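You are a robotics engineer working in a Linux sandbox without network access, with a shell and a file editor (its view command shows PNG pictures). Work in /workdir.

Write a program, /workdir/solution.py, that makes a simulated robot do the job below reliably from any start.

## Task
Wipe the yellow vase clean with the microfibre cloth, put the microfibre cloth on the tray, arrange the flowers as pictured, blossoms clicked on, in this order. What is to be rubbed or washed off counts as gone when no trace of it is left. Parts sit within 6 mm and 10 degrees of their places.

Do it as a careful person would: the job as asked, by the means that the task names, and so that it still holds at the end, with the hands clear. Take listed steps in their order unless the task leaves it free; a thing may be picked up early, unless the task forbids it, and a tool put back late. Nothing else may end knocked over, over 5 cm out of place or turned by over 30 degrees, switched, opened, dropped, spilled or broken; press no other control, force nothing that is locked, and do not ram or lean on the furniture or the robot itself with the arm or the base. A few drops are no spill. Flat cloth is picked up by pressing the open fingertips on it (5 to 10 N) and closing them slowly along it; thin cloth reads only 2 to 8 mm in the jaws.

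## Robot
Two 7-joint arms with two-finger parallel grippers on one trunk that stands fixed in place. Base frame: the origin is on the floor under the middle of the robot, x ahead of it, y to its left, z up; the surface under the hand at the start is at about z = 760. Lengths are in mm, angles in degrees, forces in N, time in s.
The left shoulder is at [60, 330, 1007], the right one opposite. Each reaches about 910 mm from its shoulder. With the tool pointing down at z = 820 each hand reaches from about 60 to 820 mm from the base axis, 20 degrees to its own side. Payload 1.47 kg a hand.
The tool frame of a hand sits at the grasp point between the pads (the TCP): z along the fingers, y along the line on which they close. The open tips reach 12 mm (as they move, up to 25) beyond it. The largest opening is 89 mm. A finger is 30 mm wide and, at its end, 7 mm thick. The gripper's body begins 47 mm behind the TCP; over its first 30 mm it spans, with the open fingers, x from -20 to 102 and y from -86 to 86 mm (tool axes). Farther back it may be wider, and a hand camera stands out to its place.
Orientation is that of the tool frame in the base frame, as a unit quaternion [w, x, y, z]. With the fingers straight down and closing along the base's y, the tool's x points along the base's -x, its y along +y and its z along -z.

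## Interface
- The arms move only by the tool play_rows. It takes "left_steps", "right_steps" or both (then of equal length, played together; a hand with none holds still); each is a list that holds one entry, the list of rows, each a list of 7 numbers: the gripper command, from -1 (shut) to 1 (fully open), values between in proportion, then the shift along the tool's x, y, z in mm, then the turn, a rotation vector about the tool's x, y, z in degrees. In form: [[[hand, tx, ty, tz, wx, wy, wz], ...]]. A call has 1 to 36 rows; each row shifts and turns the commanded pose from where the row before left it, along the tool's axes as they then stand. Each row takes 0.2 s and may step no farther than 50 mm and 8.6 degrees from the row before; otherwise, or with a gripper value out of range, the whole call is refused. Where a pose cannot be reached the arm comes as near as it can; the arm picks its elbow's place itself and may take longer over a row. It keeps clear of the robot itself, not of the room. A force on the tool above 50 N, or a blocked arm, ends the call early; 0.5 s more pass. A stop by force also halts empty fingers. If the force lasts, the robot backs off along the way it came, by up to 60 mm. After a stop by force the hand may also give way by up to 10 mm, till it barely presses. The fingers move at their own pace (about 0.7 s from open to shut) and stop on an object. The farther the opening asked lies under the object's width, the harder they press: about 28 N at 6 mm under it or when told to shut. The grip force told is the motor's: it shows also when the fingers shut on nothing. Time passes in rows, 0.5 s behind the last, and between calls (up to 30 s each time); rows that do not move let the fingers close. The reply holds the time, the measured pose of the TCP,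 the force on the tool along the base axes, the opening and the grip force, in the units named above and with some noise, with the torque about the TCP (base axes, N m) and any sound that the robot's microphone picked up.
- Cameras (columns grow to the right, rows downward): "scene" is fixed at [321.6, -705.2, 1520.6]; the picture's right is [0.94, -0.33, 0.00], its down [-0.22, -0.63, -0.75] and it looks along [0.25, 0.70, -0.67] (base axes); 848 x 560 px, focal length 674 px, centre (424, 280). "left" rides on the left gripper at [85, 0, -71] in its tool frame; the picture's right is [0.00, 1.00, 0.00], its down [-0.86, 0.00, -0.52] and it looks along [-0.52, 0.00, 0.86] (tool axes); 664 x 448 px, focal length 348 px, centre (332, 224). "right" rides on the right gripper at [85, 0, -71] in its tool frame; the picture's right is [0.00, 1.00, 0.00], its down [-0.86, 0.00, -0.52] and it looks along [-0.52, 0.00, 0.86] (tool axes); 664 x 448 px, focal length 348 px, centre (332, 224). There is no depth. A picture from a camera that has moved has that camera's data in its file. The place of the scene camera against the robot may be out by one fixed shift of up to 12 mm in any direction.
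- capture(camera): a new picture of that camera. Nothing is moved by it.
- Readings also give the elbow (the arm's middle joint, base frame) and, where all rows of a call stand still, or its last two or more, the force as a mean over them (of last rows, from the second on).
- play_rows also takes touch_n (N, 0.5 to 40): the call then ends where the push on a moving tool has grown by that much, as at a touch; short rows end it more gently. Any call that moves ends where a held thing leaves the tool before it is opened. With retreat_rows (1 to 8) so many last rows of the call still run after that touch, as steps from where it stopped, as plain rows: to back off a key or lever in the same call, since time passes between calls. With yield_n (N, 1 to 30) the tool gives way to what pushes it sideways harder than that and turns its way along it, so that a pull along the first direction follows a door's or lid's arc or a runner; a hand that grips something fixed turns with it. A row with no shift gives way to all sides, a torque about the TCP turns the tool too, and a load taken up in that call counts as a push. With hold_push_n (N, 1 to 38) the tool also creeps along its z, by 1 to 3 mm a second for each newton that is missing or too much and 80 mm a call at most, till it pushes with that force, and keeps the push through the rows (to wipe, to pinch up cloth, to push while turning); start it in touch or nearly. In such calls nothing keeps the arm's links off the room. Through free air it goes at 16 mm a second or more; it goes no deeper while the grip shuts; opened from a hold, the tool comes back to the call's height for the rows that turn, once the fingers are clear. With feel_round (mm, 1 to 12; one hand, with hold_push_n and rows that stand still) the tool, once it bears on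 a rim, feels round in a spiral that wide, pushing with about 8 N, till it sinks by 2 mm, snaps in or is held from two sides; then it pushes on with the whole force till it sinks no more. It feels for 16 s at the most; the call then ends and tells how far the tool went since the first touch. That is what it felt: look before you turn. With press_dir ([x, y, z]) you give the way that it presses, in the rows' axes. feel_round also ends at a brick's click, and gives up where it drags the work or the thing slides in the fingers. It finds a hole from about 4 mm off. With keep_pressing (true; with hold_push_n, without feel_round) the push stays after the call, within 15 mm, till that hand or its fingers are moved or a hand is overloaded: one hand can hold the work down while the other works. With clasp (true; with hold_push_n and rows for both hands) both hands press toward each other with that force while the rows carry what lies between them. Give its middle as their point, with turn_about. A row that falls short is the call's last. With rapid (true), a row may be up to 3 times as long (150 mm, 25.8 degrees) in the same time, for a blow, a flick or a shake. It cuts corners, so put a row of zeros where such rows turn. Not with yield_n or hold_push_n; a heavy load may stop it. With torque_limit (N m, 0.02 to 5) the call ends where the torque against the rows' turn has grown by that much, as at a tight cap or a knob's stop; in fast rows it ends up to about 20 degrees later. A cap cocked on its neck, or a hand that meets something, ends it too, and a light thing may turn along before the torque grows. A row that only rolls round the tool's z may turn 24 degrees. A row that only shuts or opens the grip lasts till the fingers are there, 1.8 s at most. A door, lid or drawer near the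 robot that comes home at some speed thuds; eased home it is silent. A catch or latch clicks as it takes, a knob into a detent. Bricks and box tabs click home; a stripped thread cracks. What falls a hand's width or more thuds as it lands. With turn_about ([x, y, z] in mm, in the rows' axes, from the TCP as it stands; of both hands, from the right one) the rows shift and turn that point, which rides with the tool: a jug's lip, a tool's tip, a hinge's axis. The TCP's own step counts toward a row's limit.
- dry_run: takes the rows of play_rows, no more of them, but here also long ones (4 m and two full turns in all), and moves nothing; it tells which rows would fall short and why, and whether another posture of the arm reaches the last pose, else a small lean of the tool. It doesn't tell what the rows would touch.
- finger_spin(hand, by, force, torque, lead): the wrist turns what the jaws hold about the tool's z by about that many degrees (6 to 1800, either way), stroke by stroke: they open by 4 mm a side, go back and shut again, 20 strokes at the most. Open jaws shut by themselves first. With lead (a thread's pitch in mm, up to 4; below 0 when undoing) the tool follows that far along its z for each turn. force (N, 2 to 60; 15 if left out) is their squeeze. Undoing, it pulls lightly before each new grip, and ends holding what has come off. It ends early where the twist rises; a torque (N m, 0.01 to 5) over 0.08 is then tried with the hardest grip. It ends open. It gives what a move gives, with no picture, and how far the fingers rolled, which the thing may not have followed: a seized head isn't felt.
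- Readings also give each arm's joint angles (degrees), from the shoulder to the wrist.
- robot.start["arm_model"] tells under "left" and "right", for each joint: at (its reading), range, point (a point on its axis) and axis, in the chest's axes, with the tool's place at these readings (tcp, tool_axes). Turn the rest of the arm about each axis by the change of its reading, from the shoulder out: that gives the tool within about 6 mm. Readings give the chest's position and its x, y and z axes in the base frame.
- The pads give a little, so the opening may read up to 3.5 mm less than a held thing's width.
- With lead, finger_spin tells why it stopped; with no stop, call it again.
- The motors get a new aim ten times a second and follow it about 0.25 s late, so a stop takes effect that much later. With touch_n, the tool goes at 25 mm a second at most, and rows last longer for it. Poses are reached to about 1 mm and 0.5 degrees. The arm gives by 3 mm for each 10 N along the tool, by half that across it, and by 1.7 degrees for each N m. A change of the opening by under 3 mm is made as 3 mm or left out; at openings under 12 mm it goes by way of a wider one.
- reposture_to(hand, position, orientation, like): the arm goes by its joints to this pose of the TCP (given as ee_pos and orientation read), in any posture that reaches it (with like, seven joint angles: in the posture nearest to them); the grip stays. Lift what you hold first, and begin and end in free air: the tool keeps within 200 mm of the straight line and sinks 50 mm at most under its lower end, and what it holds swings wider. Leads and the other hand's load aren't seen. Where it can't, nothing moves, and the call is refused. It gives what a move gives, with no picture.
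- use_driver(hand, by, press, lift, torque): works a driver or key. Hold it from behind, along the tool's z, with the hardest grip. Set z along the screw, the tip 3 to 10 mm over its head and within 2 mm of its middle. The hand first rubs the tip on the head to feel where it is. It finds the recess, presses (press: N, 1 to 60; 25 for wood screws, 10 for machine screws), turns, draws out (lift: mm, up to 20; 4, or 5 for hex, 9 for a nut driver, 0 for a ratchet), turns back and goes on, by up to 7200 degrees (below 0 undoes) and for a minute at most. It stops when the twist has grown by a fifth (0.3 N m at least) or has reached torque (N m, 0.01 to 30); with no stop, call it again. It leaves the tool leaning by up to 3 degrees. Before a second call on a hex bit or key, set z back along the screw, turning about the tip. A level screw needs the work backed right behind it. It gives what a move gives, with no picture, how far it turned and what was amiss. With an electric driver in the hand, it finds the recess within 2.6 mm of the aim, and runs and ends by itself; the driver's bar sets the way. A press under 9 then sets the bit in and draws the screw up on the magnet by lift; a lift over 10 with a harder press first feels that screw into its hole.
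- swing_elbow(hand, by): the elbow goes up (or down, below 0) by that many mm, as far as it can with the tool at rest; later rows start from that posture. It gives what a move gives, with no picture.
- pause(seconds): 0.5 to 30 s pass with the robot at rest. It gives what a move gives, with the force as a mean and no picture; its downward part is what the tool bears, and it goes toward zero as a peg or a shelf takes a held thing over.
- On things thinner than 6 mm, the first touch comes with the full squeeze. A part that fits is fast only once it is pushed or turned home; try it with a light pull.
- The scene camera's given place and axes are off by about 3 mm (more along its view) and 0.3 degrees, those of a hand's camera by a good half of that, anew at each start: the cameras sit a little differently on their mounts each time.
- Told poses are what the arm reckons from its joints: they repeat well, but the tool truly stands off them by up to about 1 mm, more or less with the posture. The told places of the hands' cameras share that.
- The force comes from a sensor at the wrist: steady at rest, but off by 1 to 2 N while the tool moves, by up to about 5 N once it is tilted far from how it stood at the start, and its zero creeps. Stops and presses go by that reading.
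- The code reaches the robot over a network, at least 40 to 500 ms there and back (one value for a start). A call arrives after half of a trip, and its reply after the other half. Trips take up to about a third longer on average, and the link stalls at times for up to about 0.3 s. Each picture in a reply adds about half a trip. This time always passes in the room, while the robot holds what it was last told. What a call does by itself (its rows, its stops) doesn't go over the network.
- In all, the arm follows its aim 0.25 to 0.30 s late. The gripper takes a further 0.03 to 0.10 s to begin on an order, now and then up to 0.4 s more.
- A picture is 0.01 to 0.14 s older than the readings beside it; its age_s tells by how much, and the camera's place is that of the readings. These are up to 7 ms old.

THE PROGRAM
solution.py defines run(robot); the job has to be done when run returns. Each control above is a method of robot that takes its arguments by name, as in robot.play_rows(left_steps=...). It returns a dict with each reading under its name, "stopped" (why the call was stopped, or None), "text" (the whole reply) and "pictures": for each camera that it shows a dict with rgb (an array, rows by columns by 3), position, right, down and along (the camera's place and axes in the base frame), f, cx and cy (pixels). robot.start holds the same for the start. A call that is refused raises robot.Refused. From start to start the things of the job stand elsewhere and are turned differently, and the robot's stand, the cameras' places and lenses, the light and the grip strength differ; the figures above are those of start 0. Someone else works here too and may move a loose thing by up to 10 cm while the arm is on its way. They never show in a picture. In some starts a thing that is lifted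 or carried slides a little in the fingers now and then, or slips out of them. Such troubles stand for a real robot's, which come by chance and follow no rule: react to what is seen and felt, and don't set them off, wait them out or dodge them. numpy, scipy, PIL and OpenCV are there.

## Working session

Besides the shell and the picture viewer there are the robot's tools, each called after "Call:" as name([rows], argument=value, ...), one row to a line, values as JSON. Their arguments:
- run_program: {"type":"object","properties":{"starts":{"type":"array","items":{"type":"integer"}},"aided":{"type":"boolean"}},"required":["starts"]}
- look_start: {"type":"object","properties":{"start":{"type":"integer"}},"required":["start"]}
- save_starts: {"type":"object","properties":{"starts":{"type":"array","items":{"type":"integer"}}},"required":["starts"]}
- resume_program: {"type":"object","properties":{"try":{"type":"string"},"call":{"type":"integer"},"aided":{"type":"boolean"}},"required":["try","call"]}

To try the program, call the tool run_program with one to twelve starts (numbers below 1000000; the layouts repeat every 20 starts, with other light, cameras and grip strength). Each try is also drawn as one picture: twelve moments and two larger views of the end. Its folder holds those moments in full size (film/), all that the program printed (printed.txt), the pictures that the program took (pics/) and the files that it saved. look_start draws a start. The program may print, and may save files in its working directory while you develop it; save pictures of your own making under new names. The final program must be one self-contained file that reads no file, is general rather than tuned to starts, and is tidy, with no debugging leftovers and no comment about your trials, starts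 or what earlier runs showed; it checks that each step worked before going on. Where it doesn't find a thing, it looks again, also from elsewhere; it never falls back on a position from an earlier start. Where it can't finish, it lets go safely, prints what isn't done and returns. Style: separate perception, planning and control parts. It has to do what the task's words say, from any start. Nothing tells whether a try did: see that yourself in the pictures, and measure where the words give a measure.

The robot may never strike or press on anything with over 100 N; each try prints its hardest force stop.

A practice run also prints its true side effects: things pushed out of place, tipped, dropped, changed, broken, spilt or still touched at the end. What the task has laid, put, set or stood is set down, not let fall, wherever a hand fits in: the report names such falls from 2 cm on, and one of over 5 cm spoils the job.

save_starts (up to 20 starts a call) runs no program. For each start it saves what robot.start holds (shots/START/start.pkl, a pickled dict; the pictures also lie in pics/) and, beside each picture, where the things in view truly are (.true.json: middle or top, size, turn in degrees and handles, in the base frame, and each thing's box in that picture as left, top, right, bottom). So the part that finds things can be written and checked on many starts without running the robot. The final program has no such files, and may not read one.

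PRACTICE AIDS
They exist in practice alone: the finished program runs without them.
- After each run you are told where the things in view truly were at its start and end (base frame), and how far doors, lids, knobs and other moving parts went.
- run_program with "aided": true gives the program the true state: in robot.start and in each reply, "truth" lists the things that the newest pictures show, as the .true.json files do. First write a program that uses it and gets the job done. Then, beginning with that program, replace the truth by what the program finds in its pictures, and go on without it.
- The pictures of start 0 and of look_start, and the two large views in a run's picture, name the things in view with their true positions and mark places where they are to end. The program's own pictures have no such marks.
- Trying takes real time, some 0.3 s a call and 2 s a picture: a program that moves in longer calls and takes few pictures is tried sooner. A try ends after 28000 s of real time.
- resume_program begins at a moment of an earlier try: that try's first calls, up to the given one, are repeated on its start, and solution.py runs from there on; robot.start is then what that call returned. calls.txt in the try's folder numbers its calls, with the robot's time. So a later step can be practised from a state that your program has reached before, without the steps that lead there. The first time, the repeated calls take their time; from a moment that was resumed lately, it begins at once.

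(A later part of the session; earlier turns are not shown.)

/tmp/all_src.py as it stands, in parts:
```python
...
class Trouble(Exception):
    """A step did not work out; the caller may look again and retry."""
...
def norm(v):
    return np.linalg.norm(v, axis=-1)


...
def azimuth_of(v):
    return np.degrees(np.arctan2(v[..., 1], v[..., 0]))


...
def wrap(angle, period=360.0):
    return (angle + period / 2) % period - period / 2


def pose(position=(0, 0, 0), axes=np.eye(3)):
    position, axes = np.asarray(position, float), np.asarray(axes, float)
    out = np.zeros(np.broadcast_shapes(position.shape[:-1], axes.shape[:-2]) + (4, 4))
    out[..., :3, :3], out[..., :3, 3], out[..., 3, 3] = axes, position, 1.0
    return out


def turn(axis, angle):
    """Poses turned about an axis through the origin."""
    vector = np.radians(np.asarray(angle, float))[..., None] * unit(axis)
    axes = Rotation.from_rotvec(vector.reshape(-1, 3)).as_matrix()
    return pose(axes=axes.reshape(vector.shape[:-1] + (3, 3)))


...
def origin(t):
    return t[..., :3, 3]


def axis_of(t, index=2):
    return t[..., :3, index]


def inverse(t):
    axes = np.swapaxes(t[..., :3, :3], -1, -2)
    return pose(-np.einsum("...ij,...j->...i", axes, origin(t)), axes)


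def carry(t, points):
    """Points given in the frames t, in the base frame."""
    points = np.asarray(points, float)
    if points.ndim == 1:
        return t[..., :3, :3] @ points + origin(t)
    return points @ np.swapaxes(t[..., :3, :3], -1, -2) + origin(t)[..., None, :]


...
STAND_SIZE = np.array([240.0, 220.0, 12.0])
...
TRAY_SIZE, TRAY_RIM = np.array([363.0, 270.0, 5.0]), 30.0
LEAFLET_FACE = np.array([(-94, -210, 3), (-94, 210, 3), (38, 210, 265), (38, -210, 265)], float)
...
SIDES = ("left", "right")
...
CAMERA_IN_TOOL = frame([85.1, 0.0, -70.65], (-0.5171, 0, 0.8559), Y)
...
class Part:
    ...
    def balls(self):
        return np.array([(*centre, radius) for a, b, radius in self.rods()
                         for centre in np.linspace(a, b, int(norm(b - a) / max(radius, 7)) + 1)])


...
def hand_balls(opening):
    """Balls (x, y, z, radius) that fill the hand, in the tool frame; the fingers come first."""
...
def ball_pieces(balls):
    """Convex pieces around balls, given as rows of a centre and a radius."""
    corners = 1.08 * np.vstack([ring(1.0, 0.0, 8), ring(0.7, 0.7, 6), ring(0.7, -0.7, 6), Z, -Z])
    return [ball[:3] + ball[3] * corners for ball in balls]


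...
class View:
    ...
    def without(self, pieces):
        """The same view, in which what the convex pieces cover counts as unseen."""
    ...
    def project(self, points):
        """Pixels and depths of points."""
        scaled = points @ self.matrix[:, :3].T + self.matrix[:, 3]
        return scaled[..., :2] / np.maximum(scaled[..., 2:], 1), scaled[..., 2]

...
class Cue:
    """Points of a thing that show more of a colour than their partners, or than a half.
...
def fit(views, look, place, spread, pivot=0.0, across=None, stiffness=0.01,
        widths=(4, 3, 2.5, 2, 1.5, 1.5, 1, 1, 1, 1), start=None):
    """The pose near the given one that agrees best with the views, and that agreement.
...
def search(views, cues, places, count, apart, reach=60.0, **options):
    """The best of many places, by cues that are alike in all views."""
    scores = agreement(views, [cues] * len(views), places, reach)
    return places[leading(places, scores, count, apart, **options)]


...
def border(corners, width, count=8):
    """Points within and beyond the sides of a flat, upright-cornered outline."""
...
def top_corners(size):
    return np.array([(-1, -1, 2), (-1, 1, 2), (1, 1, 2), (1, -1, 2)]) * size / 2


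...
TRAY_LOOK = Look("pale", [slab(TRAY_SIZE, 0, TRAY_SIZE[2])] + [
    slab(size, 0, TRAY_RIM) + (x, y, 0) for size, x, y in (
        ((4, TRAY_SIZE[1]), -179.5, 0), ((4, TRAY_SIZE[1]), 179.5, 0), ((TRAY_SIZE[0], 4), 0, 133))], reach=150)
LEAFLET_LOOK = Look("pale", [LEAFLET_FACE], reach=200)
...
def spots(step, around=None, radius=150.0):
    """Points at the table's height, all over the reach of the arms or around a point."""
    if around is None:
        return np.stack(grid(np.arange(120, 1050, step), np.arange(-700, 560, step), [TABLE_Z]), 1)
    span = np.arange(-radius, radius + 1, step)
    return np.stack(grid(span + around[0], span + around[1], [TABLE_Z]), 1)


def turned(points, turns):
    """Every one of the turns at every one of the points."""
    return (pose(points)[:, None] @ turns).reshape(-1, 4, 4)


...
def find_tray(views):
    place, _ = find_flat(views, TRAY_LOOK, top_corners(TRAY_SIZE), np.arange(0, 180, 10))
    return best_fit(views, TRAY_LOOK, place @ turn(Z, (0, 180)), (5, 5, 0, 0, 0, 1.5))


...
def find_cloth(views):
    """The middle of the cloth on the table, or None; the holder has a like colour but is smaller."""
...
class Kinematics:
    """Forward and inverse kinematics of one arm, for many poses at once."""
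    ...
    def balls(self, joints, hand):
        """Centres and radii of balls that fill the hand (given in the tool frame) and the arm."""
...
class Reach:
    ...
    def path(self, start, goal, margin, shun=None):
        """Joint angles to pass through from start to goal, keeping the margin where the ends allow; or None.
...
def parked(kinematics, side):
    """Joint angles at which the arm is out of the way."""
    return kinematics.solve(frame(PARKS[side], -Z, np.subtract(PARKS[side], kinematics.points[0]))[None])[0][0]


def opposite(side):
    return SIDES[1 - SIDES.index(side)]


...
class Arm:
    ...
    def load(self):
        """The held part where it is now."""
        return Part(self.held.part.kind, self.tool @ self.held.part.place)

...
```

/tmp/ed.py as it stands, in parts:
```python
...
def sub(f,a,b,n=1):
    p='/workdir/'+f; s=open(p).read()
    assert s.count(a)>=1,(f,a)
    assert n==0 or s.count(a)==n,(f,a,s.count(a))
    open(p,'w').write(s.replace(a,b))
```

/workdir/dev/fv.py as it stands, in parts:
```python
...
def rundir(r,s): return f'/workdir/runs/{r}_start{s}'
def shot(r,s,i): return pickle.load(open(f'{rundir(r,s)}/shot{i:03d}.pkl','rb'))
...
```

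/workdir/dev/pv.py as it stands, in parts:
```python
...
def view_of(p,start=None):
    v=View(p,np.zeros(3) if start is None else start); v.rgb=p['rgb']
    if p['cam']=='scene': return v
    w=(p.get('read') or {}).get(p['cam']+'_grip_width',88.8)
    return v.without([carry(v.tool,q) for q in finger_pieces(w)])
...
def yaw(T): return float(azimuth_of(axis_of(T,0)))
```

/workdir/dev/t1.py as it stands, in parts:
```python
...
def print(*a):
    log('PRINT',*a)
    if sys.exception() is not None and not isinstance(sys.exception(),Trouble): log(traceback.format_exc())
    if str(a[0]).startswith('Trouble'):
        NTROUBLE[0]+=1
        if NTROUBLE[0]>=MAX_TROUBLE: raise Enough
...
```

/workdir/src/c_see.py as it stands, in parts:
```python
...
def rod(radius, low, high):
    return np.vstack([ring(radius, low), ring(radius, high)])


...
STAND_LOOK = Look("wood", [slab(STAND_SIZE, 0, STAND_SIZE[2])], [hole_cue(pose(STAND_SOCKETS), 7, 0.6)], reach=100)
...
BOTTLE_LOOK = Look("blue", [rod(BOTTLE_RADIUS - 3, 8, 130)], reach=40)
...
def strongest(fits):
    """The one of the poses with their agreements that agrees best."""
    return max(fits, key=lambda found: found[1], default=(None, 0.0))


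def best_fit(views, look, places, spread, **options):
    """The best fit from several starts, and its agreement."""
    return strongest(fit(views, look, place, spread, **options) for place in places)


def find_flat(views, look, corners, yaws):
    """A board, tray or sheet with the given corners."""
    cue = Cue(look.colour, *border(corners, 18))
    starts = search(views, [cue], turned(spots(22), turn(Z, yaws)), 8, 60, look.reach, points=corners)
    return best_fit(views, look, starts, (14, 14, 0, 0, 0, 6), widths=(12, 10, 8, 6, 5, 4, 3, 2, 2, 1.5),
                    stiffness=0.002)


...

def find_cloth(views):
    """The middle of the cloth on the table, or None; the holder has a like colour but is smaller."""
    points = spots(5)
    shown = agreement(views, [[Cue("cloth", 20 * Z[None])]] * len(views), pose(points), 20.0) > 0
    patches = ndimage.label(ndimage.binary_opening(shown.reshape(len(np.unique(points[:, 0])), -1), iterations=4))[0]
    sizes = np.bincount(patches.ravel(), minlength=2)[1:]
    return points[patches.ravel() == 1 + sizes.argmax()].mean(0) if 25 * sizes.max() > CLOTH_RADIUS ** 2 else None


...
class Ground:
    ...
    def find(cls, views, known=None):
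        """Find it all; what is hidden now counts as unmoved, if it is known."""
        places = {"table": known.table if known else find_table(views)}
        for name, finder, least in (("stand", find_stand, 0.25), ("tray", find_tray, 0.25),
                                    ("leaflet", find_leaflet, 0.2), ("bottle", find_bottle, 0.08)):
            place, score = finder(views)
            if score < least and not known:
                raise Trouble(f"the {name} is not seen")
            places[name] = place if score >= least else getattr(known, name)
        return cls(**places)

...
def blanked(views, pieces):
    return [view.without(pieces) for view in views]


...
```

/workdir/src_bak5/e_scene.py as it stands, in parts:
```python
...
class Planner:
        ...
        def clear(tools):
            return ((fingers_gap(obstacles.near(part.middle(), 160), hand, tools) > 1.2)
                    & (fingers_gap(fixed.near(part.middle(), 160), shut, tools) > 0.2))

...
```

View /workdir/v/m.png

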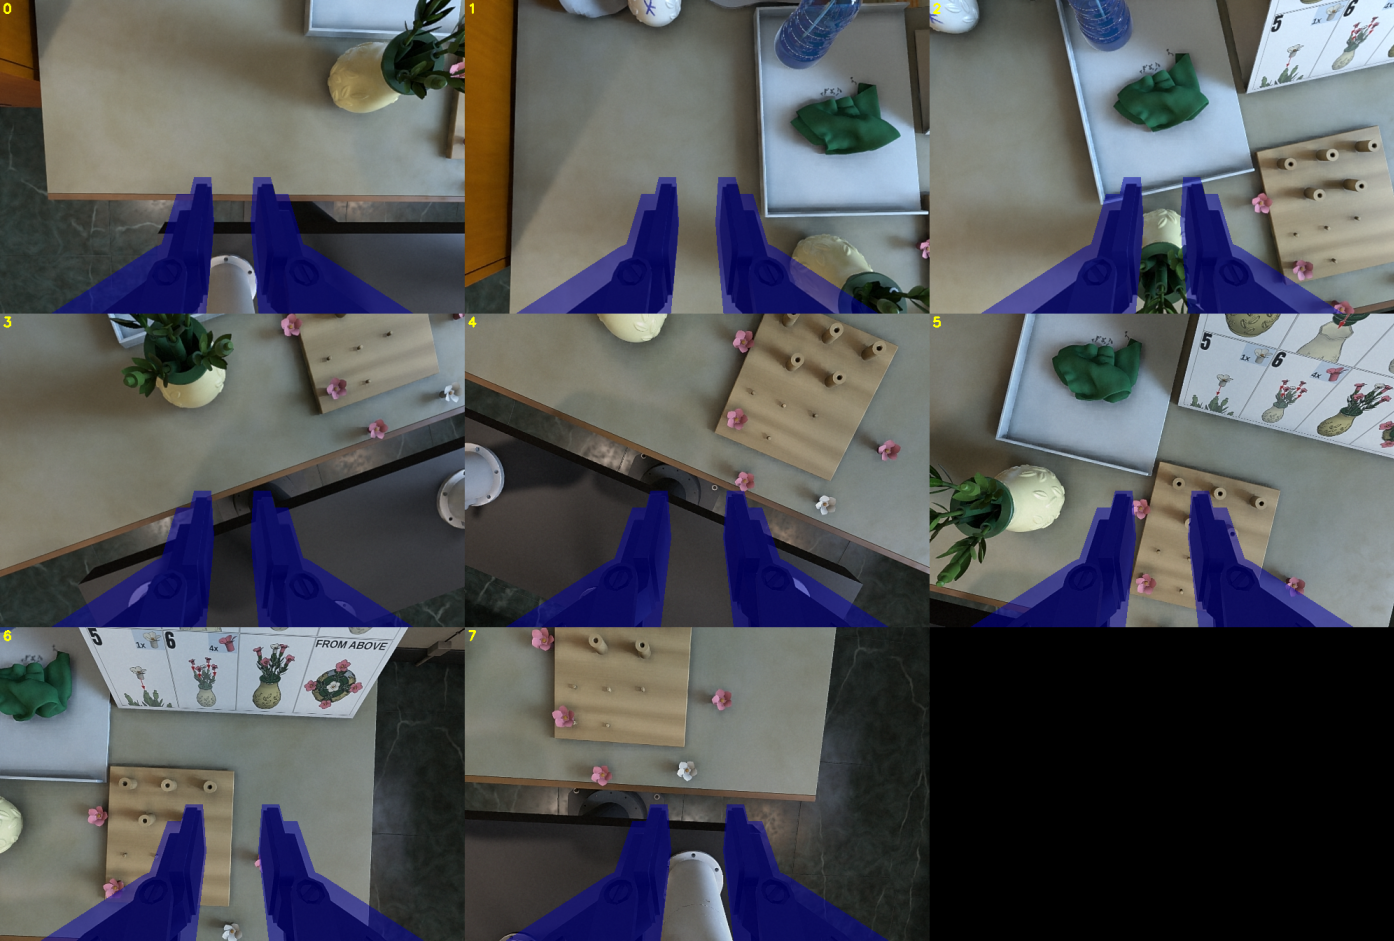

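```bash
cd /workdir; cat src/f_arm.py; cat dev/dbg.py | head -50
```

```text
# =============================================================================
# Control: one arm
# =============================================================================
class Arm:
    """Moves one arm and keeps its readings."""

    def __init__(self, robot, side):
        self.robot, self.side = robot, side
        self.kinematics = Kinematics(robot.start, side)
        self.partner, self.held, self.parked = None, None, False
        self.command, self.heard = 1.0, ""
        self._read(robot.start)
        self.aim = self.refuge = self.tool  # the commanded pose, and the last one in free air
        self.camera_offset = origin(self.tool @ CAMERA_IN_TOOL) - robot.start["pictures"][side]["position"]

    def _read(self, reply):
        w, x, y, z = reply[f"{self.side}_orientation"]
        self.tool = pose(reply[f"{self.side}_ee_pos"], Rotation.from_quat([x, y, z, w]).as_matrix())
        self.joints = np.array(reply[f"{self.side}_joint angles"], float)
        self.opening = float(reply[f"{self.side}_grip_width"])
        self.heard += str(reply.get("heard") or "")
        self.stopped = reply.get("stopped")
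        if self.stopped:  # after a stop, the rows of both hands go on from where they stand
            self.aim, self.partner.aim = self.tool, self.partner.tool
        if self.held and self.opening < EMPTY:
            kind, self.held = self.held.part.kind, None
            raise Lost(f"the {NAMES[kind]} has slipped out of the {self.side} hand")

    def hand(self):
        return self.held.hand() if self.held else hand_balls(self.opening)

    def obstacles(self):
        return self.kinematics.obstacles(self.joints, self.hand())

    def load(self):
        """The held part where it is now."""
        return Part(self.held.part.kind, self.tool @ self.held.part.place)

    def play(self, rows, **options):
        """Play the rows; tells whether they ran to their end."""
        for i in range(0, len(rows), 36):
            steps = [[float(value) for value in row] for row in rows[i:i + 36]]
            try:
                self._read(self.robot.play_rows(**{f"{self.side}_steps": [steps]}, **options))
            except self.robot.Refused as refusal:
                self.aim = self.tool
                raise Trouble(f"a move of the {self.side} hand was refused: {refusal}") from refusal
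            if self.stopped:
                return False
        return True

    def move(self, *goals, step=45.0, opening=None, **options):
        """Go through the tool poses in straight lines; tells whether nothing stopped the hand."""
        if opening is not None:
            self.command = min(1.0, 2 * opening / FULL_OPENING - 1)
        rows = []
        for goal in goals:
            count = max(norm(origin(goal) - origin(self.aim)) / step, norm(turn_between(self.aim, goal)) / 8.4)
            way = blend(self.aim, goal, max(1, math.ceil(count)))
            rows += [[self.command, *origin(inverse(a) @ b), *turn_between(a, b)] for a, b in zip(way, way[1:])]
            self.aim = goal
        return self.play(rows, **options)

    def error(self, goal):
        return norm(origin(goal) - origin(self.tool)) + 2 * norm(turn_between(self.tool, goal))

    def head_for(self, *goals, **options):
        """Move through free air, as near to the last goal as the arm gets."""
        if not self.move(*goals, **options):
            raise Trouble(f"the {self.side} hand was stopped: {self.stopped}")
        if self.error(goals[-1]) > 3.5:
            self.aim = self.tool

    def go(self, *goals, **options):
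        """Move through free air and make sure of arriving."""
        self.head_for(*goals, **options)
        if self.error(goals[-1]) > 3.5:
            self.head_for(goals[-1], step=15)
        if self.error(goals[-1]) > 6:
            raise Trouble(f"the {self.side} hand does not arrive")

    def touch(self, goal, force, step=4.0):
        """Creep toward the goal; tells whether the hand met something on the way."""
        start = self.aim
        if self.move(goal, step=step, touch_n=force):
            return False
        way = unit(origin(goal) - origin(start))
        self.aim = pose(origin(start) + way * dot(way, origin(self.tool) - origin(start)), goal[:3, :3])
        return True

    def grip(self, opening):
        """Set the opening; 0 shuts the fingers with full force."""
        self.move(self.aim, opening=opening)
        return self.opening

    def seize(self, part, grip):
        """Shut the fingers on the part and make sure that they hold something of its width."""
        if not grip.widths[0] <= self.grip(0) <= grip.widths[1]:
            width = self.opening
            self.grip(grip.opening)
            raise Trouble(f"the {self.side} hand shut to {width:.1f} mm on the {NAMES[part.kind]}'s {grip.name}")
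        self.held = Held(Part(part.kind, inverse(self.tool) @ part.place), grip)

    def release(self):
        """Open the fingers; gives the part where it was let go."""
        part, opening, self.held = self.load(), self.held.grip.opening, None
        self.grip(opening)
        return part

    def press(self, force, direction, rows=3):
        """Push with that force in a direction of the base frame."""
        self.play([[self.command, 0, 0, 0, 0, 0, 0]] * rows, hold_push_n=force,
                  press_dir=(unit(direction) @ self.tool[:3, :3]).tolist())
        self.aim = self.tool

    def swing(self, goal, splits=3):
        """Go to the joint angles along the straight line in joint space."""
        way = origin(self.kinematics.forward(np.linspace(self.joints, goal, 9))[0])
        bulge = norm(way - np.linspace(way[0], way[-1], 9)).max()
        sag = min(way[0, 2], way[-1, 2]) - way[:, 2].min()
        tool = self.kinematics.forward(goal)[0][0]
        if splits == 0 or (bulge < 120 and sag < 25):
            x, y, z, w = Rotation.from_matrix(tool[:3, :3]).as_quat().tolist()
            try:
                reply = self.robot.reposture_to(hand=self.side, position=origin(tool).tolist(),
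                                                orientation=[w, x, y, z], like=goal.tolist())
            except self.robot.Refused:
                if splits == 0:
                    return self.go(tool)
            else:
                self.aim = self.refuge = tool
                self._read(reply)
                if self.stopped or self.error(tool) > 15:
                    self.aim = self.refuge = self.tool
                    raise Trouble(f"the {self.side} arm was stopped: {self.stopped}")
                return None
        self.swing((self.joints + goal) / 2, splits - 1)
        return self.swing(goal, splits - 1)


import pickle,time,builtins
LOGF=open('log.txt','a'); T0=time.time(); NOW=[0.0]; NSHOT=[0]
def log(*a):
    builtins.print('%6.1f %5.0f'%(NOW[0],time.time()-T0),*[np.round(x.astype(float),1).tolist() if isinstance(x,np.ndarray) else (round(float(x),2) if isinstance(x,(float,np.floating)) else x) for x in a],file=LOGF,flush=True)
class Spy:
    def __init__(s,r): s.r=r; s.start=r.start; s.Refused=r.Refused; s.n=0; s.truth=r.start.get('truth'); s.last={}
    def __getattr__(s,name):
        def call(**kw):
            try: rep=getattr(s.r,name)(**kw)
            except s.Refused as e:
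                log('   #REFUSED',name,str(e)); raise
            s.n+=1; NOW[0]=rep.get('time_s',NOW[0])
            if rep.get('truth'): s.truth=rep['truth']
            if name=='capture':
                p=dict(rep['pictures'][kw['camera']]); p['truth']=rep.get('truth'); p['cam']=kw['camera']; p['read']=dict(s.last)
                pickle.dump(p,open('shot%03d.pkl'%NSHOT[0],'wb')); log('   #%d shot'%s.n,NSHOT[0],kw['camera']); NSHOT[0]+=1
            else:
                s.last.update({k:v for k,v in rep.items() if k.startswith(('left','right'))})
                side=kw.get('hand') or ('left' if 'left_steps' in kw else 'right')
                g=lambda k:rep.get(side+'_'+k)
                log('   #%d'%s.n,name[:4],side[0],g('ee_pos'),'F',g('wrist_force'),'w',g('grip_width'),'q',[round(x) for x in g('joint angles')],{k:v for k,v in kw.items() if k in('touch_n','hold_push_n')} or '',rep.get('heard') or '',(rep.get('stopped') or '')[:90])
            return rep
        return call
def things(robot,name): return [t for t in (robot.truth or []) if name in t['name']]
```

```bash
cd /workdir/dev; cat > x31.py <<'E'
from fv import *
import json
np.set_printoptions(suppress=True,precision=1,linewidth=200)
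start=pickle.load(open('/workdir/shots/18/start.pkl','rb'))
K={a:Kinematics(start,a) for a in SIDES}; J={a:parked(K[a],a) for a in SIDES}
def full_view(p,off=None):
    v=view_of(p,off); o=opposite(p['cam'])
    (c,),r=K[o].balls(J[o],hand_balls(50)); d=v.project(c)[1]
    return v.without(ball_pieces(np.column_stack([c,r])[d>r]))
def offset_of(p):
    R=p['read']; c=p['cam']; w,x,y,z=R[c+'_orientation']
    return origin(pose(R[c+'_ee_pos'],Rotation.from_quat([x,y,z,w]).as_matrix())@CAMERA_IN_TOOL)-p['position']
if __name__=='__main__':
  r,s='025','1018'
  P=[shot(r,s,i) for i in range(127,135)]
  print([offset_of(p) for p in P])
  V=[full_view(p,offset_of(p)) for p in P]
  for n,f in (('stand',find_stand),('tray',find_tray),('leaflet',find_leaflet),('bottle',find_bottle)):
    p,sc=f(V); print(n,origin(p),round(yaw(p)),round(sc,2))
  print(find_cloth(V))
  for n,look,cor,yaws in (('tray',TRAY_LOOK,top_corners(TRAY_SIZE),np.arange(0,180,10)),('leaf',LEAFLET_LOOK,LEAFLET_FACE,np.arange(-45,46,5))):
    cue = Cue(look.colour, *border(cor, 18))
    for st in search(V, [cue], turned(spots(22), turn(Z, yaws)), 8, 60, look.reach, points=cor):
        p,sc=fit(V,look,st,(14, 14, 0, 0, 0, 6), widths=(12, 10, 8, 6, 5, 4, 3, 2, 2, 1.5),stiffness=0.002); print(n,origin(p),round(yaw(p)),round(sc,2))
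  p,_=find_tray(V)
  for a in (0,180): print(a,fit(V,TRAY_LOOK,p@turn(Z,a),(5,5,0,0,0,1.5))[1])
E
python x31.py; grep -v "#" ../runs/025_start1018/log.txt | grep -E "survey|pick ->" | cut -c1-150
```

```text
[array([-1. , -0.9, -0.9]), array([-0.6, -0.2, -0. ]), array([-0.8, -0.4, -0.3]), array([-0.4,  0.3, -0.8]), array([1.1, 0.5, 0.1]), array([0.9, 0.5, 0.4]), array([0.9, 0.2, 0.3]), array([ 1. ,  0.4, -0. ])]
stand [ 438.  -190.1  760. ] 0 0.66
tray [709.9  62.4 760. ] 0 0.57
leaflet [ 756.6 -297.4  760. ] 0 0.39
bottle [823.6 125.5 760. ] 0 0.21
[683.1  58.7 760. ]
tray [723.1  62.3 760. ] 0 0.45
tray [709.3  71.8 760. ] -180 0.39
tray [ 798.  -271.1  760. ] 90 0.44
tray [917.5  65.  760. ] 1 0.18
tray [677.8  15.4 760. ] 90 0.25
tray [1004.2  151.4  760. ] 45 0.15
tray [433.6  62.5 760. ] 0 0.22
tray [ 432.8 -438.3  760. ] 180 0.2
leaf [ 756.6 -297.4  760. ] 0 0.39
leaf [870.   63.4 760. ] 32 0.12
leaf [1060.4  478.   760. ] -29 0.12
leaf [ 826.6 -255.9  760. ] 21 0.13
leaf [831.7  -7.  760. ] 1 0.11
leaf [ 756.8 -577.3  760. ] 0 0.18
leaf [806.2 -26.4 760. ] -13 0.08
leaf [ 756.2 -469.   760. ] 0 0.25
0 0.5537696953261487
180 0.3681784976870149
  28.9    85   survey -> ho 0.66 sp 0.60 sp 0.60 sp 0.60 sp 0.69 sp 0.53 wh 0.40 wh 0.23 wh 0.20 pi 0.55 pi 0.54 pi 0.54 pi 0.48
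 219.9  1147   pick -> r tube36 c0.5 [404, -272, 838] t1 a0
 229.5  1165   pick -> r tube36 c0.3 [406, -272, 838] t1 a0
 260.3  1227   pick -> r stem22 c2.2 [537, -326, 786] t0 a72
 270.2  1242   pick -> r stem22 c2.0 [537, -325, 786] t0 a73
 332.6  1390   pick -> r stem22 c2.3 [592, -116, 787] t0 a81
 346.6  1414   pick -> r stem22 c2.2 [591, -114, 786] t0 a81
 412.2  1548   pick -> r stem22 c2.4 [294, -31, 787] t0 a79
 426.9  1576   pick -> r stem22 c2.1 [296, -32, 786] t0 a81
 500.2  1723   pick -> l leaves52 c4.4 [265, -225, 789] t15 a95
 512.4  1741   pick -> l leaves52 c4.2 [266, -224, 790] t15 a95
 583.2  1886   pick -> r head20 c8.3 [495, -261, 803] t60 a80
 594.2  1909   pick -> r head20 c8.1 [495, -261, 805] t60 a79
 612.0  1942   pick -> r stem22 c2.1 [360, 49, 786] t0 a80
 617.2  1953   pick -> l stem22 c2.4 [364, 49, 787] t0 a80
 617.2  1953   pick -> l stem22 c2.4 [364, 49, 787] t0 a80
 639.2  1985   pick -> l stem22 c2.1 [364, 50, 786] t0 a78
 737.3  2173   survey -> wh 0.46 wh 0.20 pi 0.55 pi 0.19
 737.3  2174   pick -> r petals50 c5.7 [284, -312, 794] t30 a30
 765.1  2221   pick -> r petals50 c5.5 [283, -311, 794] t30 a30
```

```bash
cd /workdir/dev; cat > sv.py <<'E'
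from x31 import *
import re,os
def surveys(r,s):
    out=[];cur=None
    for l in open(rundir(r,s)+'/log.txt'):
        if 'SURVEY' in l: cur=[]; out.append(cur)
        elif cur is not None and ' shot ' in l: cur.append(int(l.split()[4]))
        elif cur is not None and '#' not in l: cur=None
    return [c for c in out if len(c)>=2]
def sviews(r,s,ids):
    P=[shot(r,s,i) for i in ids]
    return [full_view(p,offset_of(p)) for p in P],P
def all_surveys(runs):
    for r in runs:
        for d in sorted(glob.glob(f'/workdir/runs/{r}_start*')):
            s=d.split('start')[-1]
            if os.path.exists(d+'/log.txt'):
                for ids in surveys(r,s): yield r,s,ids
if __name__=='__main__':
    A=list(all_surveys(['021','022','023','024','025'])); print(len(A))
    for ids in surveys('025','1012'):
        V,P=sviews('025','1012',ids); print(ids)
        for n,f in (('stand',find_stand),('tray',find_tray),('leaflet',find_leaflet),('bottle',find_bottle)):
            p,sc=f(V); print('  ',n,origin(p),round(yaw(p)),round(sc,2))
        look,cor=TRAY_LOOK,top_corners(TRAY_SIZE); cue = Cue(look.colour, *border(cor, 18))
        for st in search(V, [cue], turned(spots(22), turn(Z, np.arange(0,180,10))), 8, 60, look.reach, points=cor)[:4]:
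            p,sc=fit(V,look,st,(14, 14, 0, 0, 0, 6), widths=(12, 10, 8, 6, 5, 4, 3, 2, 2, 1.5),stiffness=0.002); print('      ',origin(p),round(yaw(p)),round(sc,2))
    for n in range(20):
        f=f'/workdir/v/scene{n}.pkl'
        if os.path.exists(f):
            g=pickle.load(open(f,'rb'))['ground']; T=inverse(g['table'])
            print(n,origin(g['table'])[:2],round(yaw(g['table'])),*[(k,origin(T@g[k])[:2].round().tolist(),round(yaw(T@g[k]))) for k in('stand','tray','leaflet','bottle')])
E
python sv.py;  grep -v "#" ../runs/025_start1012/log.txt | grep -E "survey" | cut -c1-150
```

```text
128
[0, 1, 2, 3, 4, 5, 6, 7]
   stand [ 539.6 -239.4  760. ] 0 0.61
   tray [811.1  12.5 760. ] 0 0.64
   leaflet [ 838.8 -365.7  760. ] -1 0.46
   bottle [924.6  77.9 760. ] 0 0.25
       [811.2  13.4 760. ] 0 0.65
       [811.   23.1 760. ] 180 0.49
       [529.7  13.5 760. ] 0 0.24
       [764.6 -33.3 760. ] 90 0.44
[199, 200, 201, 202, 203, 204, 205, 206]
   stand [ 538.  -238.9  760. ] 0 0.64
   tray [ 927.3 -296.5  760. ] 179 0.5
   leaflet [ 838.1 -365.3  760. ] -1 0.45
   bottle [924.5  75.8 760. ] 0 0.17
       [811.6  13.7 760. ] 0 0.48
       [ 927.3 -296.9  760. ] -1 0.48
       [ 527.7 -485.5  760. ] 0 0.25
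       [811.4  18.1 760. ] -180 0.43
[207, 208]
   stand [ 538.5 -238.3  760. ] 0 0.51
   tray [ 481.2 -401.   760. ] 90 0.5
   leaflet [ 440.3 -193.2  760. ] 0 0.27
   bottle [570. 545. 760.] 0 0.0
       [ 527.6 -486.1  760. ] 0 0.4
       [ 481.3 -401.7  760. ] 90 0.49
       [528.3  22.9 760. ] 0 0.48
       [482.   68.5 760. ] 90 0.43
0 [ 334. -506.] 0 ('stand', [200.0, 367.0], 2) ('tray', [471.0, 683.0], 4) ('leaflet', [507.0, 245.0], 8) ('bottle', [582.0, 749.0], 0)
1 [ 335.3 -453.9] 0 ('stand', [204.0, 363.0], -1) ('tray', [468.0, 658.0], -2) ('leaflet', [525.0, 252.0], 8) ('bottle', [587.0, 712.0], 0)
2 [ 234.7 -405.9] 0 ('stand', [205.0, 367.0], 0) ('tray', [476.0, 622.0], 0) ('leaflet', [490.0, 230.0], -1) ('bottle', [592.0, 682.0], 0)
3 [ 285. -608.] 0 ('stand', [206.0, 369.0], 0) ('tray', [456.0, 648.0], 0) ('leaflet', [511.0, 244.0], 0) ('bottle', [569.0, 706.0], 0)
4 [ 181.  -601.1] 0 ('stand', [209.0, 362.0], 0) ('tray', [481.0, 615.0], 0) ('leaflet', [520.0, 245.0], -5) ('bottle', [596.0, 676.0], 0)
5 [ 285. -406.] 0 ('stand', [204.0, 366.0], 0) ('tray', [464.0, 635.0], -2) ('leaflet', [524.0, 241.0], -2) ('bottle', [579.0, 689.0], 0)
6 [ 288. -552.] 0 ('stand', [203.0, 363.0], 0) ('tray', [476.0, 618.0], 0) ('leaflet', [500.0, 232.0], -2) ('bottle', [590.0, 676.0], 0)
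7 [ 238. -500.] 0 ('stand', [201.0, 361.0], 0) ('tray', [459.0, 626.0], 0) ('leaflet', [506.0, 235.0], 7) ('bottle', [573.0, 687.0], 0)
9 [ 185. -460.] 0 ('stand', [207.0, 367.0], 0) ('tray', [476.0, 624.0], 0) ('leaflet', [503.0, 237.0], 4) ('bottle', [593.0, 684.0], 0)
10 [ 285. -454.] 0 ('stand', [205.0, 364.0], -1) ('tray', [476.0, 621.0], 0) ('leaflet', [524.0, 252.0], 2) ('bottle', [595.0, 678.0], 0)
11 [ 338. -406.] 0 ('stand', [203.0, 366.0], 0) ('tray', [458.0, 654.0], -2) ('leaflet', [508.0, 245.0], -4) ('bottle', [573.0, 710.0], 0)
12 [ 331. -608.] 0 ('stand', [204.0, 369.0], 0) ('tray', [474.0, 627.0], 0) ('leaflet', [506.0, 246.0], 0) ('bottle', [588.0, 689.0], 0)
13 [ 288. -512.] 0 ('stand', [201.0, 363.0], -1) ('tray', [465.0, 652.0], -5) ('leaflet', [518.0, 269.0], 5) ('bottle', [584.0, 699.0], 0)
14 [ 236. -501.] 0 ('stand', [204.0, 361.0], 0) ('tray', [460.0, 651.0], 2) ('leaflet', [527.0, 236.0], -5) ('bottle', [573.0, 717.0], 0)
15 [ 182. -602.] 0 ('stand', [190.0, 345.0], 1) ('tray', [474.0, 620.0], 0) ('leaflet', [529.0, 257.0], -2) ('bottle', [589.0, 684.0], 0)
17 [ 182. -558.] 0 ('stand', [208.0, 367.0], 0) ('tray', [480.0, 621.0], 0) ('leaflet', [521.0, 246.0], 0) ('bottle', [595.0, 686.0], 0)
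19 [ 236.1 -402.2] 0 ('stand', [203.0, 360.0], 0) ('tray', [458.0, 635.0], 3) ('leaflet', [517.0, 243.0], -4) ('bottle', [569.0, 701.0], 0)
  31.7   107   survey -> ho 0.69 sp 0.63 sp 0.61 sp 0.57 sp 0.51 sp 0.64 wh 0.58 wh 0.20 wh 0.19 pi 0.64 pi 0.52 pi 0.49 pi 0.31
1168.3  3254   survey ->
    self.cell.survey()
  File "solution.py", line 2056, in survey
    self.cell.survey()
  File "solution.py", line 2056, in survey
1191.8  3298   survey ->
```

```bash
cd /workdir; cp -r src src_bak9; cat /tmp/ed.py; sed -n 519,640p src/c_see.py; python - <<'E'
import pickle
p=pickle.load(open('/workdir/runs/025_start1018/shot132.pkl','rb'))
for t in p['truth']: print({k:v for k,v in t.items() if k in('name','centre','size','yaw','top')})
E
```

```text
import re
def sub(f,a,b,n=1):
    p='/workdir/'+f; s=open(p).read()
    assert s.count(a)>=1,(f,a)
    assert n==0 or s.count(a)==n,(f,a,s.count(a))
    open(p,'w').write(s.replace(a,b))
    blobs = {colour: Cue(colour, body, ring(25, 12))}
    if colour == "white":  # seen from its shaded side, it is darker than the table, as its shadow is
        blobs["odd"] = Cue("odd", body, ring(28, 12))
    starts = []
    for name, cue in blobs.items():
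        for seed in search(views, [cue], pose(coloured(views, name, points + 15 * Z, -0.1) - 15 * Z), 10, 20, 0.0):
            near = pose(points[norm(points - origin(seed)) < 24])
            widths = {view: 2.5 * view.focal / view.project(origin(seed))[1] for view in views
                      if view.frames(origin(seed), look.reach)}
            scores = [agreement(widths, [look.cues_in(view, seed @ way, width) for view, width in widths.items()],
                                near @ way, np.inf) for way in ways]
            places = (near @ ways[:, None]).reshape(-1, 4, 4)
            starts += list(places[leading(places, np.ravel(scores), 3, 7, along(0, 22))])

    spreads = {True: (2.5, 2.5, 2, 3, 3, 14), False: (2, 3, 3, 8, 4, 16)}  # on end, or on its side
    places = [fit(views, look, place, spreads[abs(axis_of(place)[2]) > 0.8], 15)[0] for place in starts]
    return lambda views: strongest((place, match(views, look, place)) for place in places)


def part_pieces(parts):
    """Convex pieces that cover the parts with a little to spare."""
    return [carry(part.place, piece + 2 * unit(piece - piece.mean(0)) + 2 * unit(piece * (1, 1, 0)))
            for part in parts for piece in (*PART_LOOKS[part.kind].pieces, *PART_LOOKS[part.kind].covers)]


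def blanked(views, pieces):
    return [view.without(pieces) for view in views]


def find_parts(views, kind, points, count):
    """Up to so many parts of a kind, the clearest first; each is blanked out before the next is looked for."""
    best = {"holder": holder_finder, "sprig": sprig_finder}.get(kind, blossom_finder)(views, kind, points)
    found = []
    for _ in range(count):
        part = Part(kind, *best(views))
        if part.score < FAINT:
            break
        if kind == "sprig" or all(norm(part.middle() - other.middle()) > 20 for other in found):
            found.append(part)
        views = blanked(views, part_pieces([part]))
    return found


def refit_part(views, part, size=1.0):
    """The part as the views show it near its pose."""
    spread = {"holder": (3, 3, 3, 4, 4, 5), "sprig": (3, 3, 3, 4, 4, 0)}.get(part.kind, (2.5, 2.5, 2.5, 4, 4, 8))
    return Part(part.kind, *fit(views, PART_LOOKS[part.kind], part.place, np.multiply(spread, size),
                                PART_MIDDLES[part.kind]))


def track(views, look, place, spread, pivot, across=None):
    """The pose of a thing that was last known at that place, and its agreement; it may have slid far."""
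    views = [view for view in views if view.frames(carry(place, pivot * Z), look.reach)]
    trials = np.random.default_rng(0).normal(size=(12000, 6)) * np.outer(np.linspace(0.3, 2.5, 12000), np.sign(spread))
    places = nudged(place, trials * spread, pivot, across)
    scores = agreement(views, [look.cues_in(view, place, 2.5) for view in views], places, np.inf)
    best = None
    for i in leading(places, scores - 0.03 * norm(trials), 4, 3, np.vstack(look.pieces)[::8]):
        found = fit(views, look, place, spread, pivot, across, 0.007, (2.5, 2, 2, 1.5, 1.5, 1, 1, 1, 1, 1), trials[i])
        best = found if best is None or found[1] > best[1] + 0.02 else best
    return best


def past_load(views, part):
    """The views of a hand, without the part that sits so in its fingers."""
    return [view.without(part_pieces([Part(part.kind, view.tool @ part.place)])) for view in views]


def find_held(views, part, grip):
    """The part as it sits in the fingers, from views of that hand."""
    views = [view.within(view.tool) for view in views]
    if part.kind == "sprig":  # its end stands free only if the green behind it is taken away
        views = [views[-1].shared_with(views[:-1])]
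    return Part(part.kind, *track(views, HELD_LOOKS[part.kind], part.place, grip.slack, grip.heights[0], Y))


def has_slid(before, after, part, limit=40):
    """Whether the held part shows at another place than in an earlier view of its hand, up to limit pixels off."""
    before = before.within(before.tool)
    own = before.without(part_pieces([part])).hidden > before.hidden
    if part.kind == "sprig":
        own &= before.map("green") > 0.5
    inner = np.s_[limit:-limit, limit:-limit]
    if own[inner].sum() < 50:
        return False
    scores = np.nan_to_num(cv2.matchTemplate(after.map("light"), before.map("light")[inner], cv2.TM_CCOEFF_NORMED,
                                             mask=own[inner].astype(np.uint8)), posinf=0.0)
    pixels = norm(np.subtract(np.unravel_index(scores.argmax(), scores.shape), limit))
    return scores.max() > scores[limit, limit] + 0.2 and pixels * before.project(part.middle())[1] > 1.5 * before.focal


def find_standing(views, place, ground):
    """A sprig that stands on the ground about so; from above, its leaves hide all but its bud."""
    sight = carry(place, BUD_TOP * Z) - views[-1].position
    start = shifted(place, sight * (ground.height(origin(place)) - origin(place)[2]) / sight[2])
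    return Part("sprig", *track(views, BUD_LOOK, start, (3, 3, 0, 1.5, 1.5, 0), BUD_TOP))


def find_planted(views, look, seat, least):
    """The pose of a sprig that stands in its seat, where it may lean; or None if it agrees less than asked."""
    place, score = track(views, look, seat, (0, 0, 1.5, 2.2, 2.2, 0), SPRIG_SINKS / 2)
    in_seat = angle_between(axis_of(place), axis_of(seat)) < 7.5 and norm(origin(place) - origin(seat)) < 6
    return place if score > least and in_seat else None


def find_swayed(views, sprig):
    """The pose of a planted sprig, shifted as its top has swayed."""
    place, score = track(views, BUD_LOOK, sprig, (1.5, 1.5, 0, 0, 0, 0), BUD_TOP)
    return place if score > max(CLEAR, match(views, BUD_LOOK, sprig) + 0.03) else sprig


def find_crowned(views, colour, seat):
    """The pose of a sprig in its seat, by the blossom on it and turned as that is; or None."""
    look, crown = replace(BLOSSOM_LOOKS[colour], reach=120), pose(BUD_TOP * Z)
    place, score = track(views, look, seat @ crown, (0, 0, 1.5, 2.5, 2.5, 16), SPRIG_SINKS / 2 - BUD_TOP)
    return place @ inverse(crown) if score > CLEAR and angle_between(axis_of(place), axis_of(seat)) < 10 else None


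def find_shown(views, sprig, grip, closing):
    """A sprig that a hand holds from its side, by its top; it may have swung about the line of closing."""
    found = None
    for swing in (1, 4):
{'name': 'microfibre cloth', 'centre': [680.0, 56.0, 786.0]}
{'name': 'yellow vase', 'centre': [450.0, 113.0, 832.0], 'size': [106.0, 103.0, 144.0], 'yaw': -86.0}
{'name': 'tray', 'top': [714.0, 65.0, 765.0], 'size': [262.0, 355.0], 'yaw': -90.0}
{'name': 'stem holder', 'centre': [450.0, 114.0, 910.0], 'size': [76.0, 76.0, 56.0], 'yaw': 44.0}
{'name': 'sprig', 'centre': [476.0, 140.0, 943.0], 'size': [37.0, 36.0, 118.0], 'yaw': -143.0}
{'name': 'sprig', 'centre': [424.0, 89.0, 943.0], 'size': [37.0, 36.0, 118.0], 'yaw': 105.0}
{'name': 'sprig', 'centre': [449.0, 114.0, 967.0], 'size': [37.0, 36.0, 118.0], 'yaw': -136.0}
{'name': 'sprig', 'centre': [476.0, 86.0, 942.0], 'size': [37.0, 36.0, 118.0], 'yaw': -74.0}
{'name': 'sprig', 'centre': [424.0, 141.0, 943.0], 'size': [37.0, 36.0, 118.0], 'yaw': -26.0}
{'name': 'white blossom', 'centre': [278.0, -307.0, 771.0], 'size': [32.0, 33.0, 23.0], 'yaw': -176.0}
{'name': 'pink blossom', 'centre': [353.0, -104.0, 783.0], 'size': [32.0, 33.0, 23.0], 'yaw': 74.0}
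{'name': 'pink blossom', 'centre': [471.0, -66.0, 771.0], 'size': [32.0, 33.0, 23.0], 'yaw': 124.0}
{'name': 'pink blossom', 'centre': [261.0, -163.0, 771.0], 'size': [32.0, 33.0, 23.0], 'yaw': -174.0}
{'name': 'pink blossom', 'centre': [401.0, -359.0, 771.0], 'size': [32.0, 33.0, 23.0], 'yaw': 167.0}
{'name': 'flower stand', 'centre': [440.0, -190.0, 780.0], 'size': [220.0, 240.0, 40.0], 'yaw': -90.0}
{'name': 'oleander posy leaflet', 'centre': [760.0, -299.0, 893.0], 'size': [420.0, 193.0, 265.0], 'yaw': -90.0}
```

```bash
cd /workdir; python - <<'E'
exec(open('/tmp/ed.py').read())
s=open('src/c_see.py').read()
a=s.index('def find_flat'); b=s.index('def find_cloth')
s=s[:a]+'''def find_flat(views, look, corners, known):
    """A board, tray or sheet with the given corners, turned by up to 45 degrees; near its place, if that is known."""
    points, yaw = (spots(22), 0.0) if known is None else (spots(22, origin(known), 132), azimuth_of(axis_of(known, 0)))
    starts = search(views, [Cue(look.colour, *border(corners, 18))], turned(points, turn(Z, yaw + np.arange(-45, 46, 5))),
                    8, 60, look.reach, points=corners)
    rough = sorted((fit(views, look, start, (14, 14, 0, 0, 0, 6), widths=(12, 10, 8, 6, 5, 4, 3, 2, 2, 1.5),
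                        stiffness=0.002) for start in starts), key=lambda found: -found[1])
    return best_fit(views, look, [place for place, _ in rough[:3]] + [known] * (known is not None), (6, 6, 0, 0, 0, 2))


def find_stand(views, known):
    place, score = find_flat(views, STAND_LOOK, top_corners(STAND_SIZE), known)
    if known is not None:
        return place, score
    return best_fit(views, STAND_LOOK, place @ turn(Z, np.arange(4) * 90.0), (6, 6, 0, 0, 0, 2))


def find_tray(views, known):
    return find_flat(views, TRAY_LOOK, top_corners(TRAY_SIZE), known)


def find_leaflet(views, known):
    return find_flat(views, LEAFLET_LOOK, LEAFLET_FACE, known)


def find_bottle(views, known):
    points = spots(15, None if known is None else origin(known))
    starts = search(views, [Cue("blue", rod(20, 20, 110))], pose(points), 1, 50)
    return best_fit(views, BOTTLE_LOOK, starts, (12, 12, 0, 0, 0, 0), widths=(8, 6, 4, 3, 2, 2))


'''+s[b:]
open('src/c_see.py','w').write(s)
sub('src/c_see.py','''        for name, finder, least in (("stand", find_stand, 0.25), ("tray", find_tray, 0.25),
                                    ("leaflet", find_leaflet, 0.2), ("bottle", find_bottle, 0.08)):
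            place, score = finder(views)
            if score < least and not known:
                raise Trouble(f"the {name} is not seen")
            places[name] = place if score >= least else getattr(known, name)
''','''        for name, finder, least in (("leaflet", find_leaflet, 0.2), ("stand", find_stand, 0.25),
                                    ("tray", find_tray, 0.25), ("bottle", find_bottle, 0.08)):
            place, score = finder(views, getattr(known, name, None))
            if score < least and not known:
                raise Trouble(f"the {name} is not seen")
            places[name] = place if score >= least else getattr(known, name)
            if name == "leaflet":  # it is as pale as the tray, and about as large
                views = blanked(views, [carry(places[name], LEAFLET_FACE)])
''')
E
cat > dev/sv2.py <<'E'
from sv import *
import sys
A=list(all_surveys(['021','022','023','024','025'])); part=int(sys.argv[1])
NAMES_={'leaflet':'leaflet','stand':'flower stand','tray':'tray'}
LAST=[]
_bf=G['best_fit']
def bf(views,look,places,spread,**o):
    R=[fit(views,look,p,spread,**o) for p in places]; LAST.append(R); return strongest(R)
G['best_fit']=bf
starts=sorted({(r,s) for r,s,_ in A})
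for r,s in starts[part::2]:
    known=None
    for ids in surveys(r,s):
        V,P=sviews(r,s,ids); T={}
        for p in P:
            for t in p['truth'] or []: T[t['name']]=t
        for kn in ([None] if known is None else [known,None]):
            t0=time.time(); out=[]; W=V; res={}
            for n,f,tn in (('leaflet',find_leaflet,'oleander posy leaflet'),('stand',find_stand,'flower stand'),('tray',find_tray,'tray'),('bottle',find_bottle,None)):
                LAST.clear(); p,sc=f(W,kn and kn[n]); res[n]=p
                if n=='leaflet': W=blanked(V,[carry(p,LEAFLET_FACE)])
                rivals=[q[1] for R in LAST for q in R if norm(origin(q[0])-origin(p))>25 or abs(wrap(yaw(q[0])-yaw(p)))>10]
                t=T.get(tn); e=norm((origin(p)-np.array(t.get('centre',t.get('top'))))[:2]) if t else -1
                out.append('%s %.2f/%.2f e%3.0f y%3.0f'%(n[:2],sc,max(rivals,default=0),e,yaw(p)))
            print(r,s,ids[0],len(ids),'K' if kn else '-',' | '.join(out),'%.1fs'%(time.time()-t0),flush=True)
            known=known or res
E
cd dev; export OMP_NUM_THREADS=1; (timeout 560 python sv2.py 0 > /tmp/sv0.txt 2>&1 &) ; timeout 560 python sv2.py 1 > /tmp/sv1.txt 2>&1; wc -l /tmp/sv?.txt; head -12 /tmp/sv0.txt
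```

```text
   99 /tmp/sv0.txt
  115 /tmp/sv1.txt
  214 total
021 134 0 8 - le 0.34/0.17 e  3 y -5 | st 0.52/0.36 e  1 y -0 | tr 0.50/0.00 e  2 y  2 | bo 0.23/0.00 e -1 y  0 2.8s
021 138 0 8 - le 0.34/0.18 e  0 y -1 | st 0.58/0.35 e  1 y -0 | tr 0.54/0.00 e  3 y  0 | bo 0.20/0.00 e -1 y  0 2.6s
021 138 72 8 K le 0.37/0.18 e  1 y -0 | st 0.64/0.00 e  1 y -0 | tr 0.59/0.00 e  2 y  0 | bo 0.16/0.00 e -1 y  0 2.0s
021 138 72 8 - le 0.37/0.26 e  1 y -0 | st 0.64/0.39 e  1 y -0 | tr 0.59/0.00 e  2 y  0 | bo 0.16/0.00 e -1 y  0 2.4s
021 138 173 8 K le 0.39/0.23 e  1 y -0 | st 0.61/0.00 e  1 y -0 | tr 0.43/0.00 e  3 y  1 | bo 0.20/0.00 e -1 y  0 2.2s
021 138 173 8 - le 0.39/0.20 e  1 y -0 | st 0.61/0.39 e  1 y -0 | tr 0.43/0.24 e  3 y  1 | bo 0.20/0.00 e -1 y  0 2.4s
021 162 0 8 - le 0.38/0.12 e  2 y -1 | st 0.73/0.42 e  1 y -0 | tr 0.55/0.30 e  3 y -0 | bo 0.22/0.00 e -1 y  0 2.6s
021 162 168 8 K le 0.42/0.20 e  2 y -1 | st 0.71/0.00 e  1 y -0 | tr 0.50/0.00 e  3 y -0 | bo 0.23/0.00 e -1 y  0 2.3s
021 162 168 8 - le 0.42/0.23 e  2 y -1 | st 0.71/0.44 e  1 y -0 | tr 0.50/0.00 e  3 y -0 | bo 0.23/0.00 e -1 y  0 2.5s
021 169 0 8 - le 0.29/0.18 e  1 y  4 | st 0.65/0.41 e  1 y -0 | tr 0.57/0.22 e  2 y -0 | bo 0.20/0.00 e -1 y  0 2.6s
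021 169 108 8 K le 0.33/0.20 e  1 y  4 | st 0.63/0.00 e  0 y -0 | tr 0.49/0.00 e  2 y  0 | bo 0.19/0.00 e -1 y  0 2.4s
021 169 108 8 - le 0.33/0.20 e  1 y  4 | st 0.63/0.35 e  0 y -0 | tr 0.49/0.00 e  2 y  0 | bo 0.19/0.00 e -1 y  0 2.6s
```

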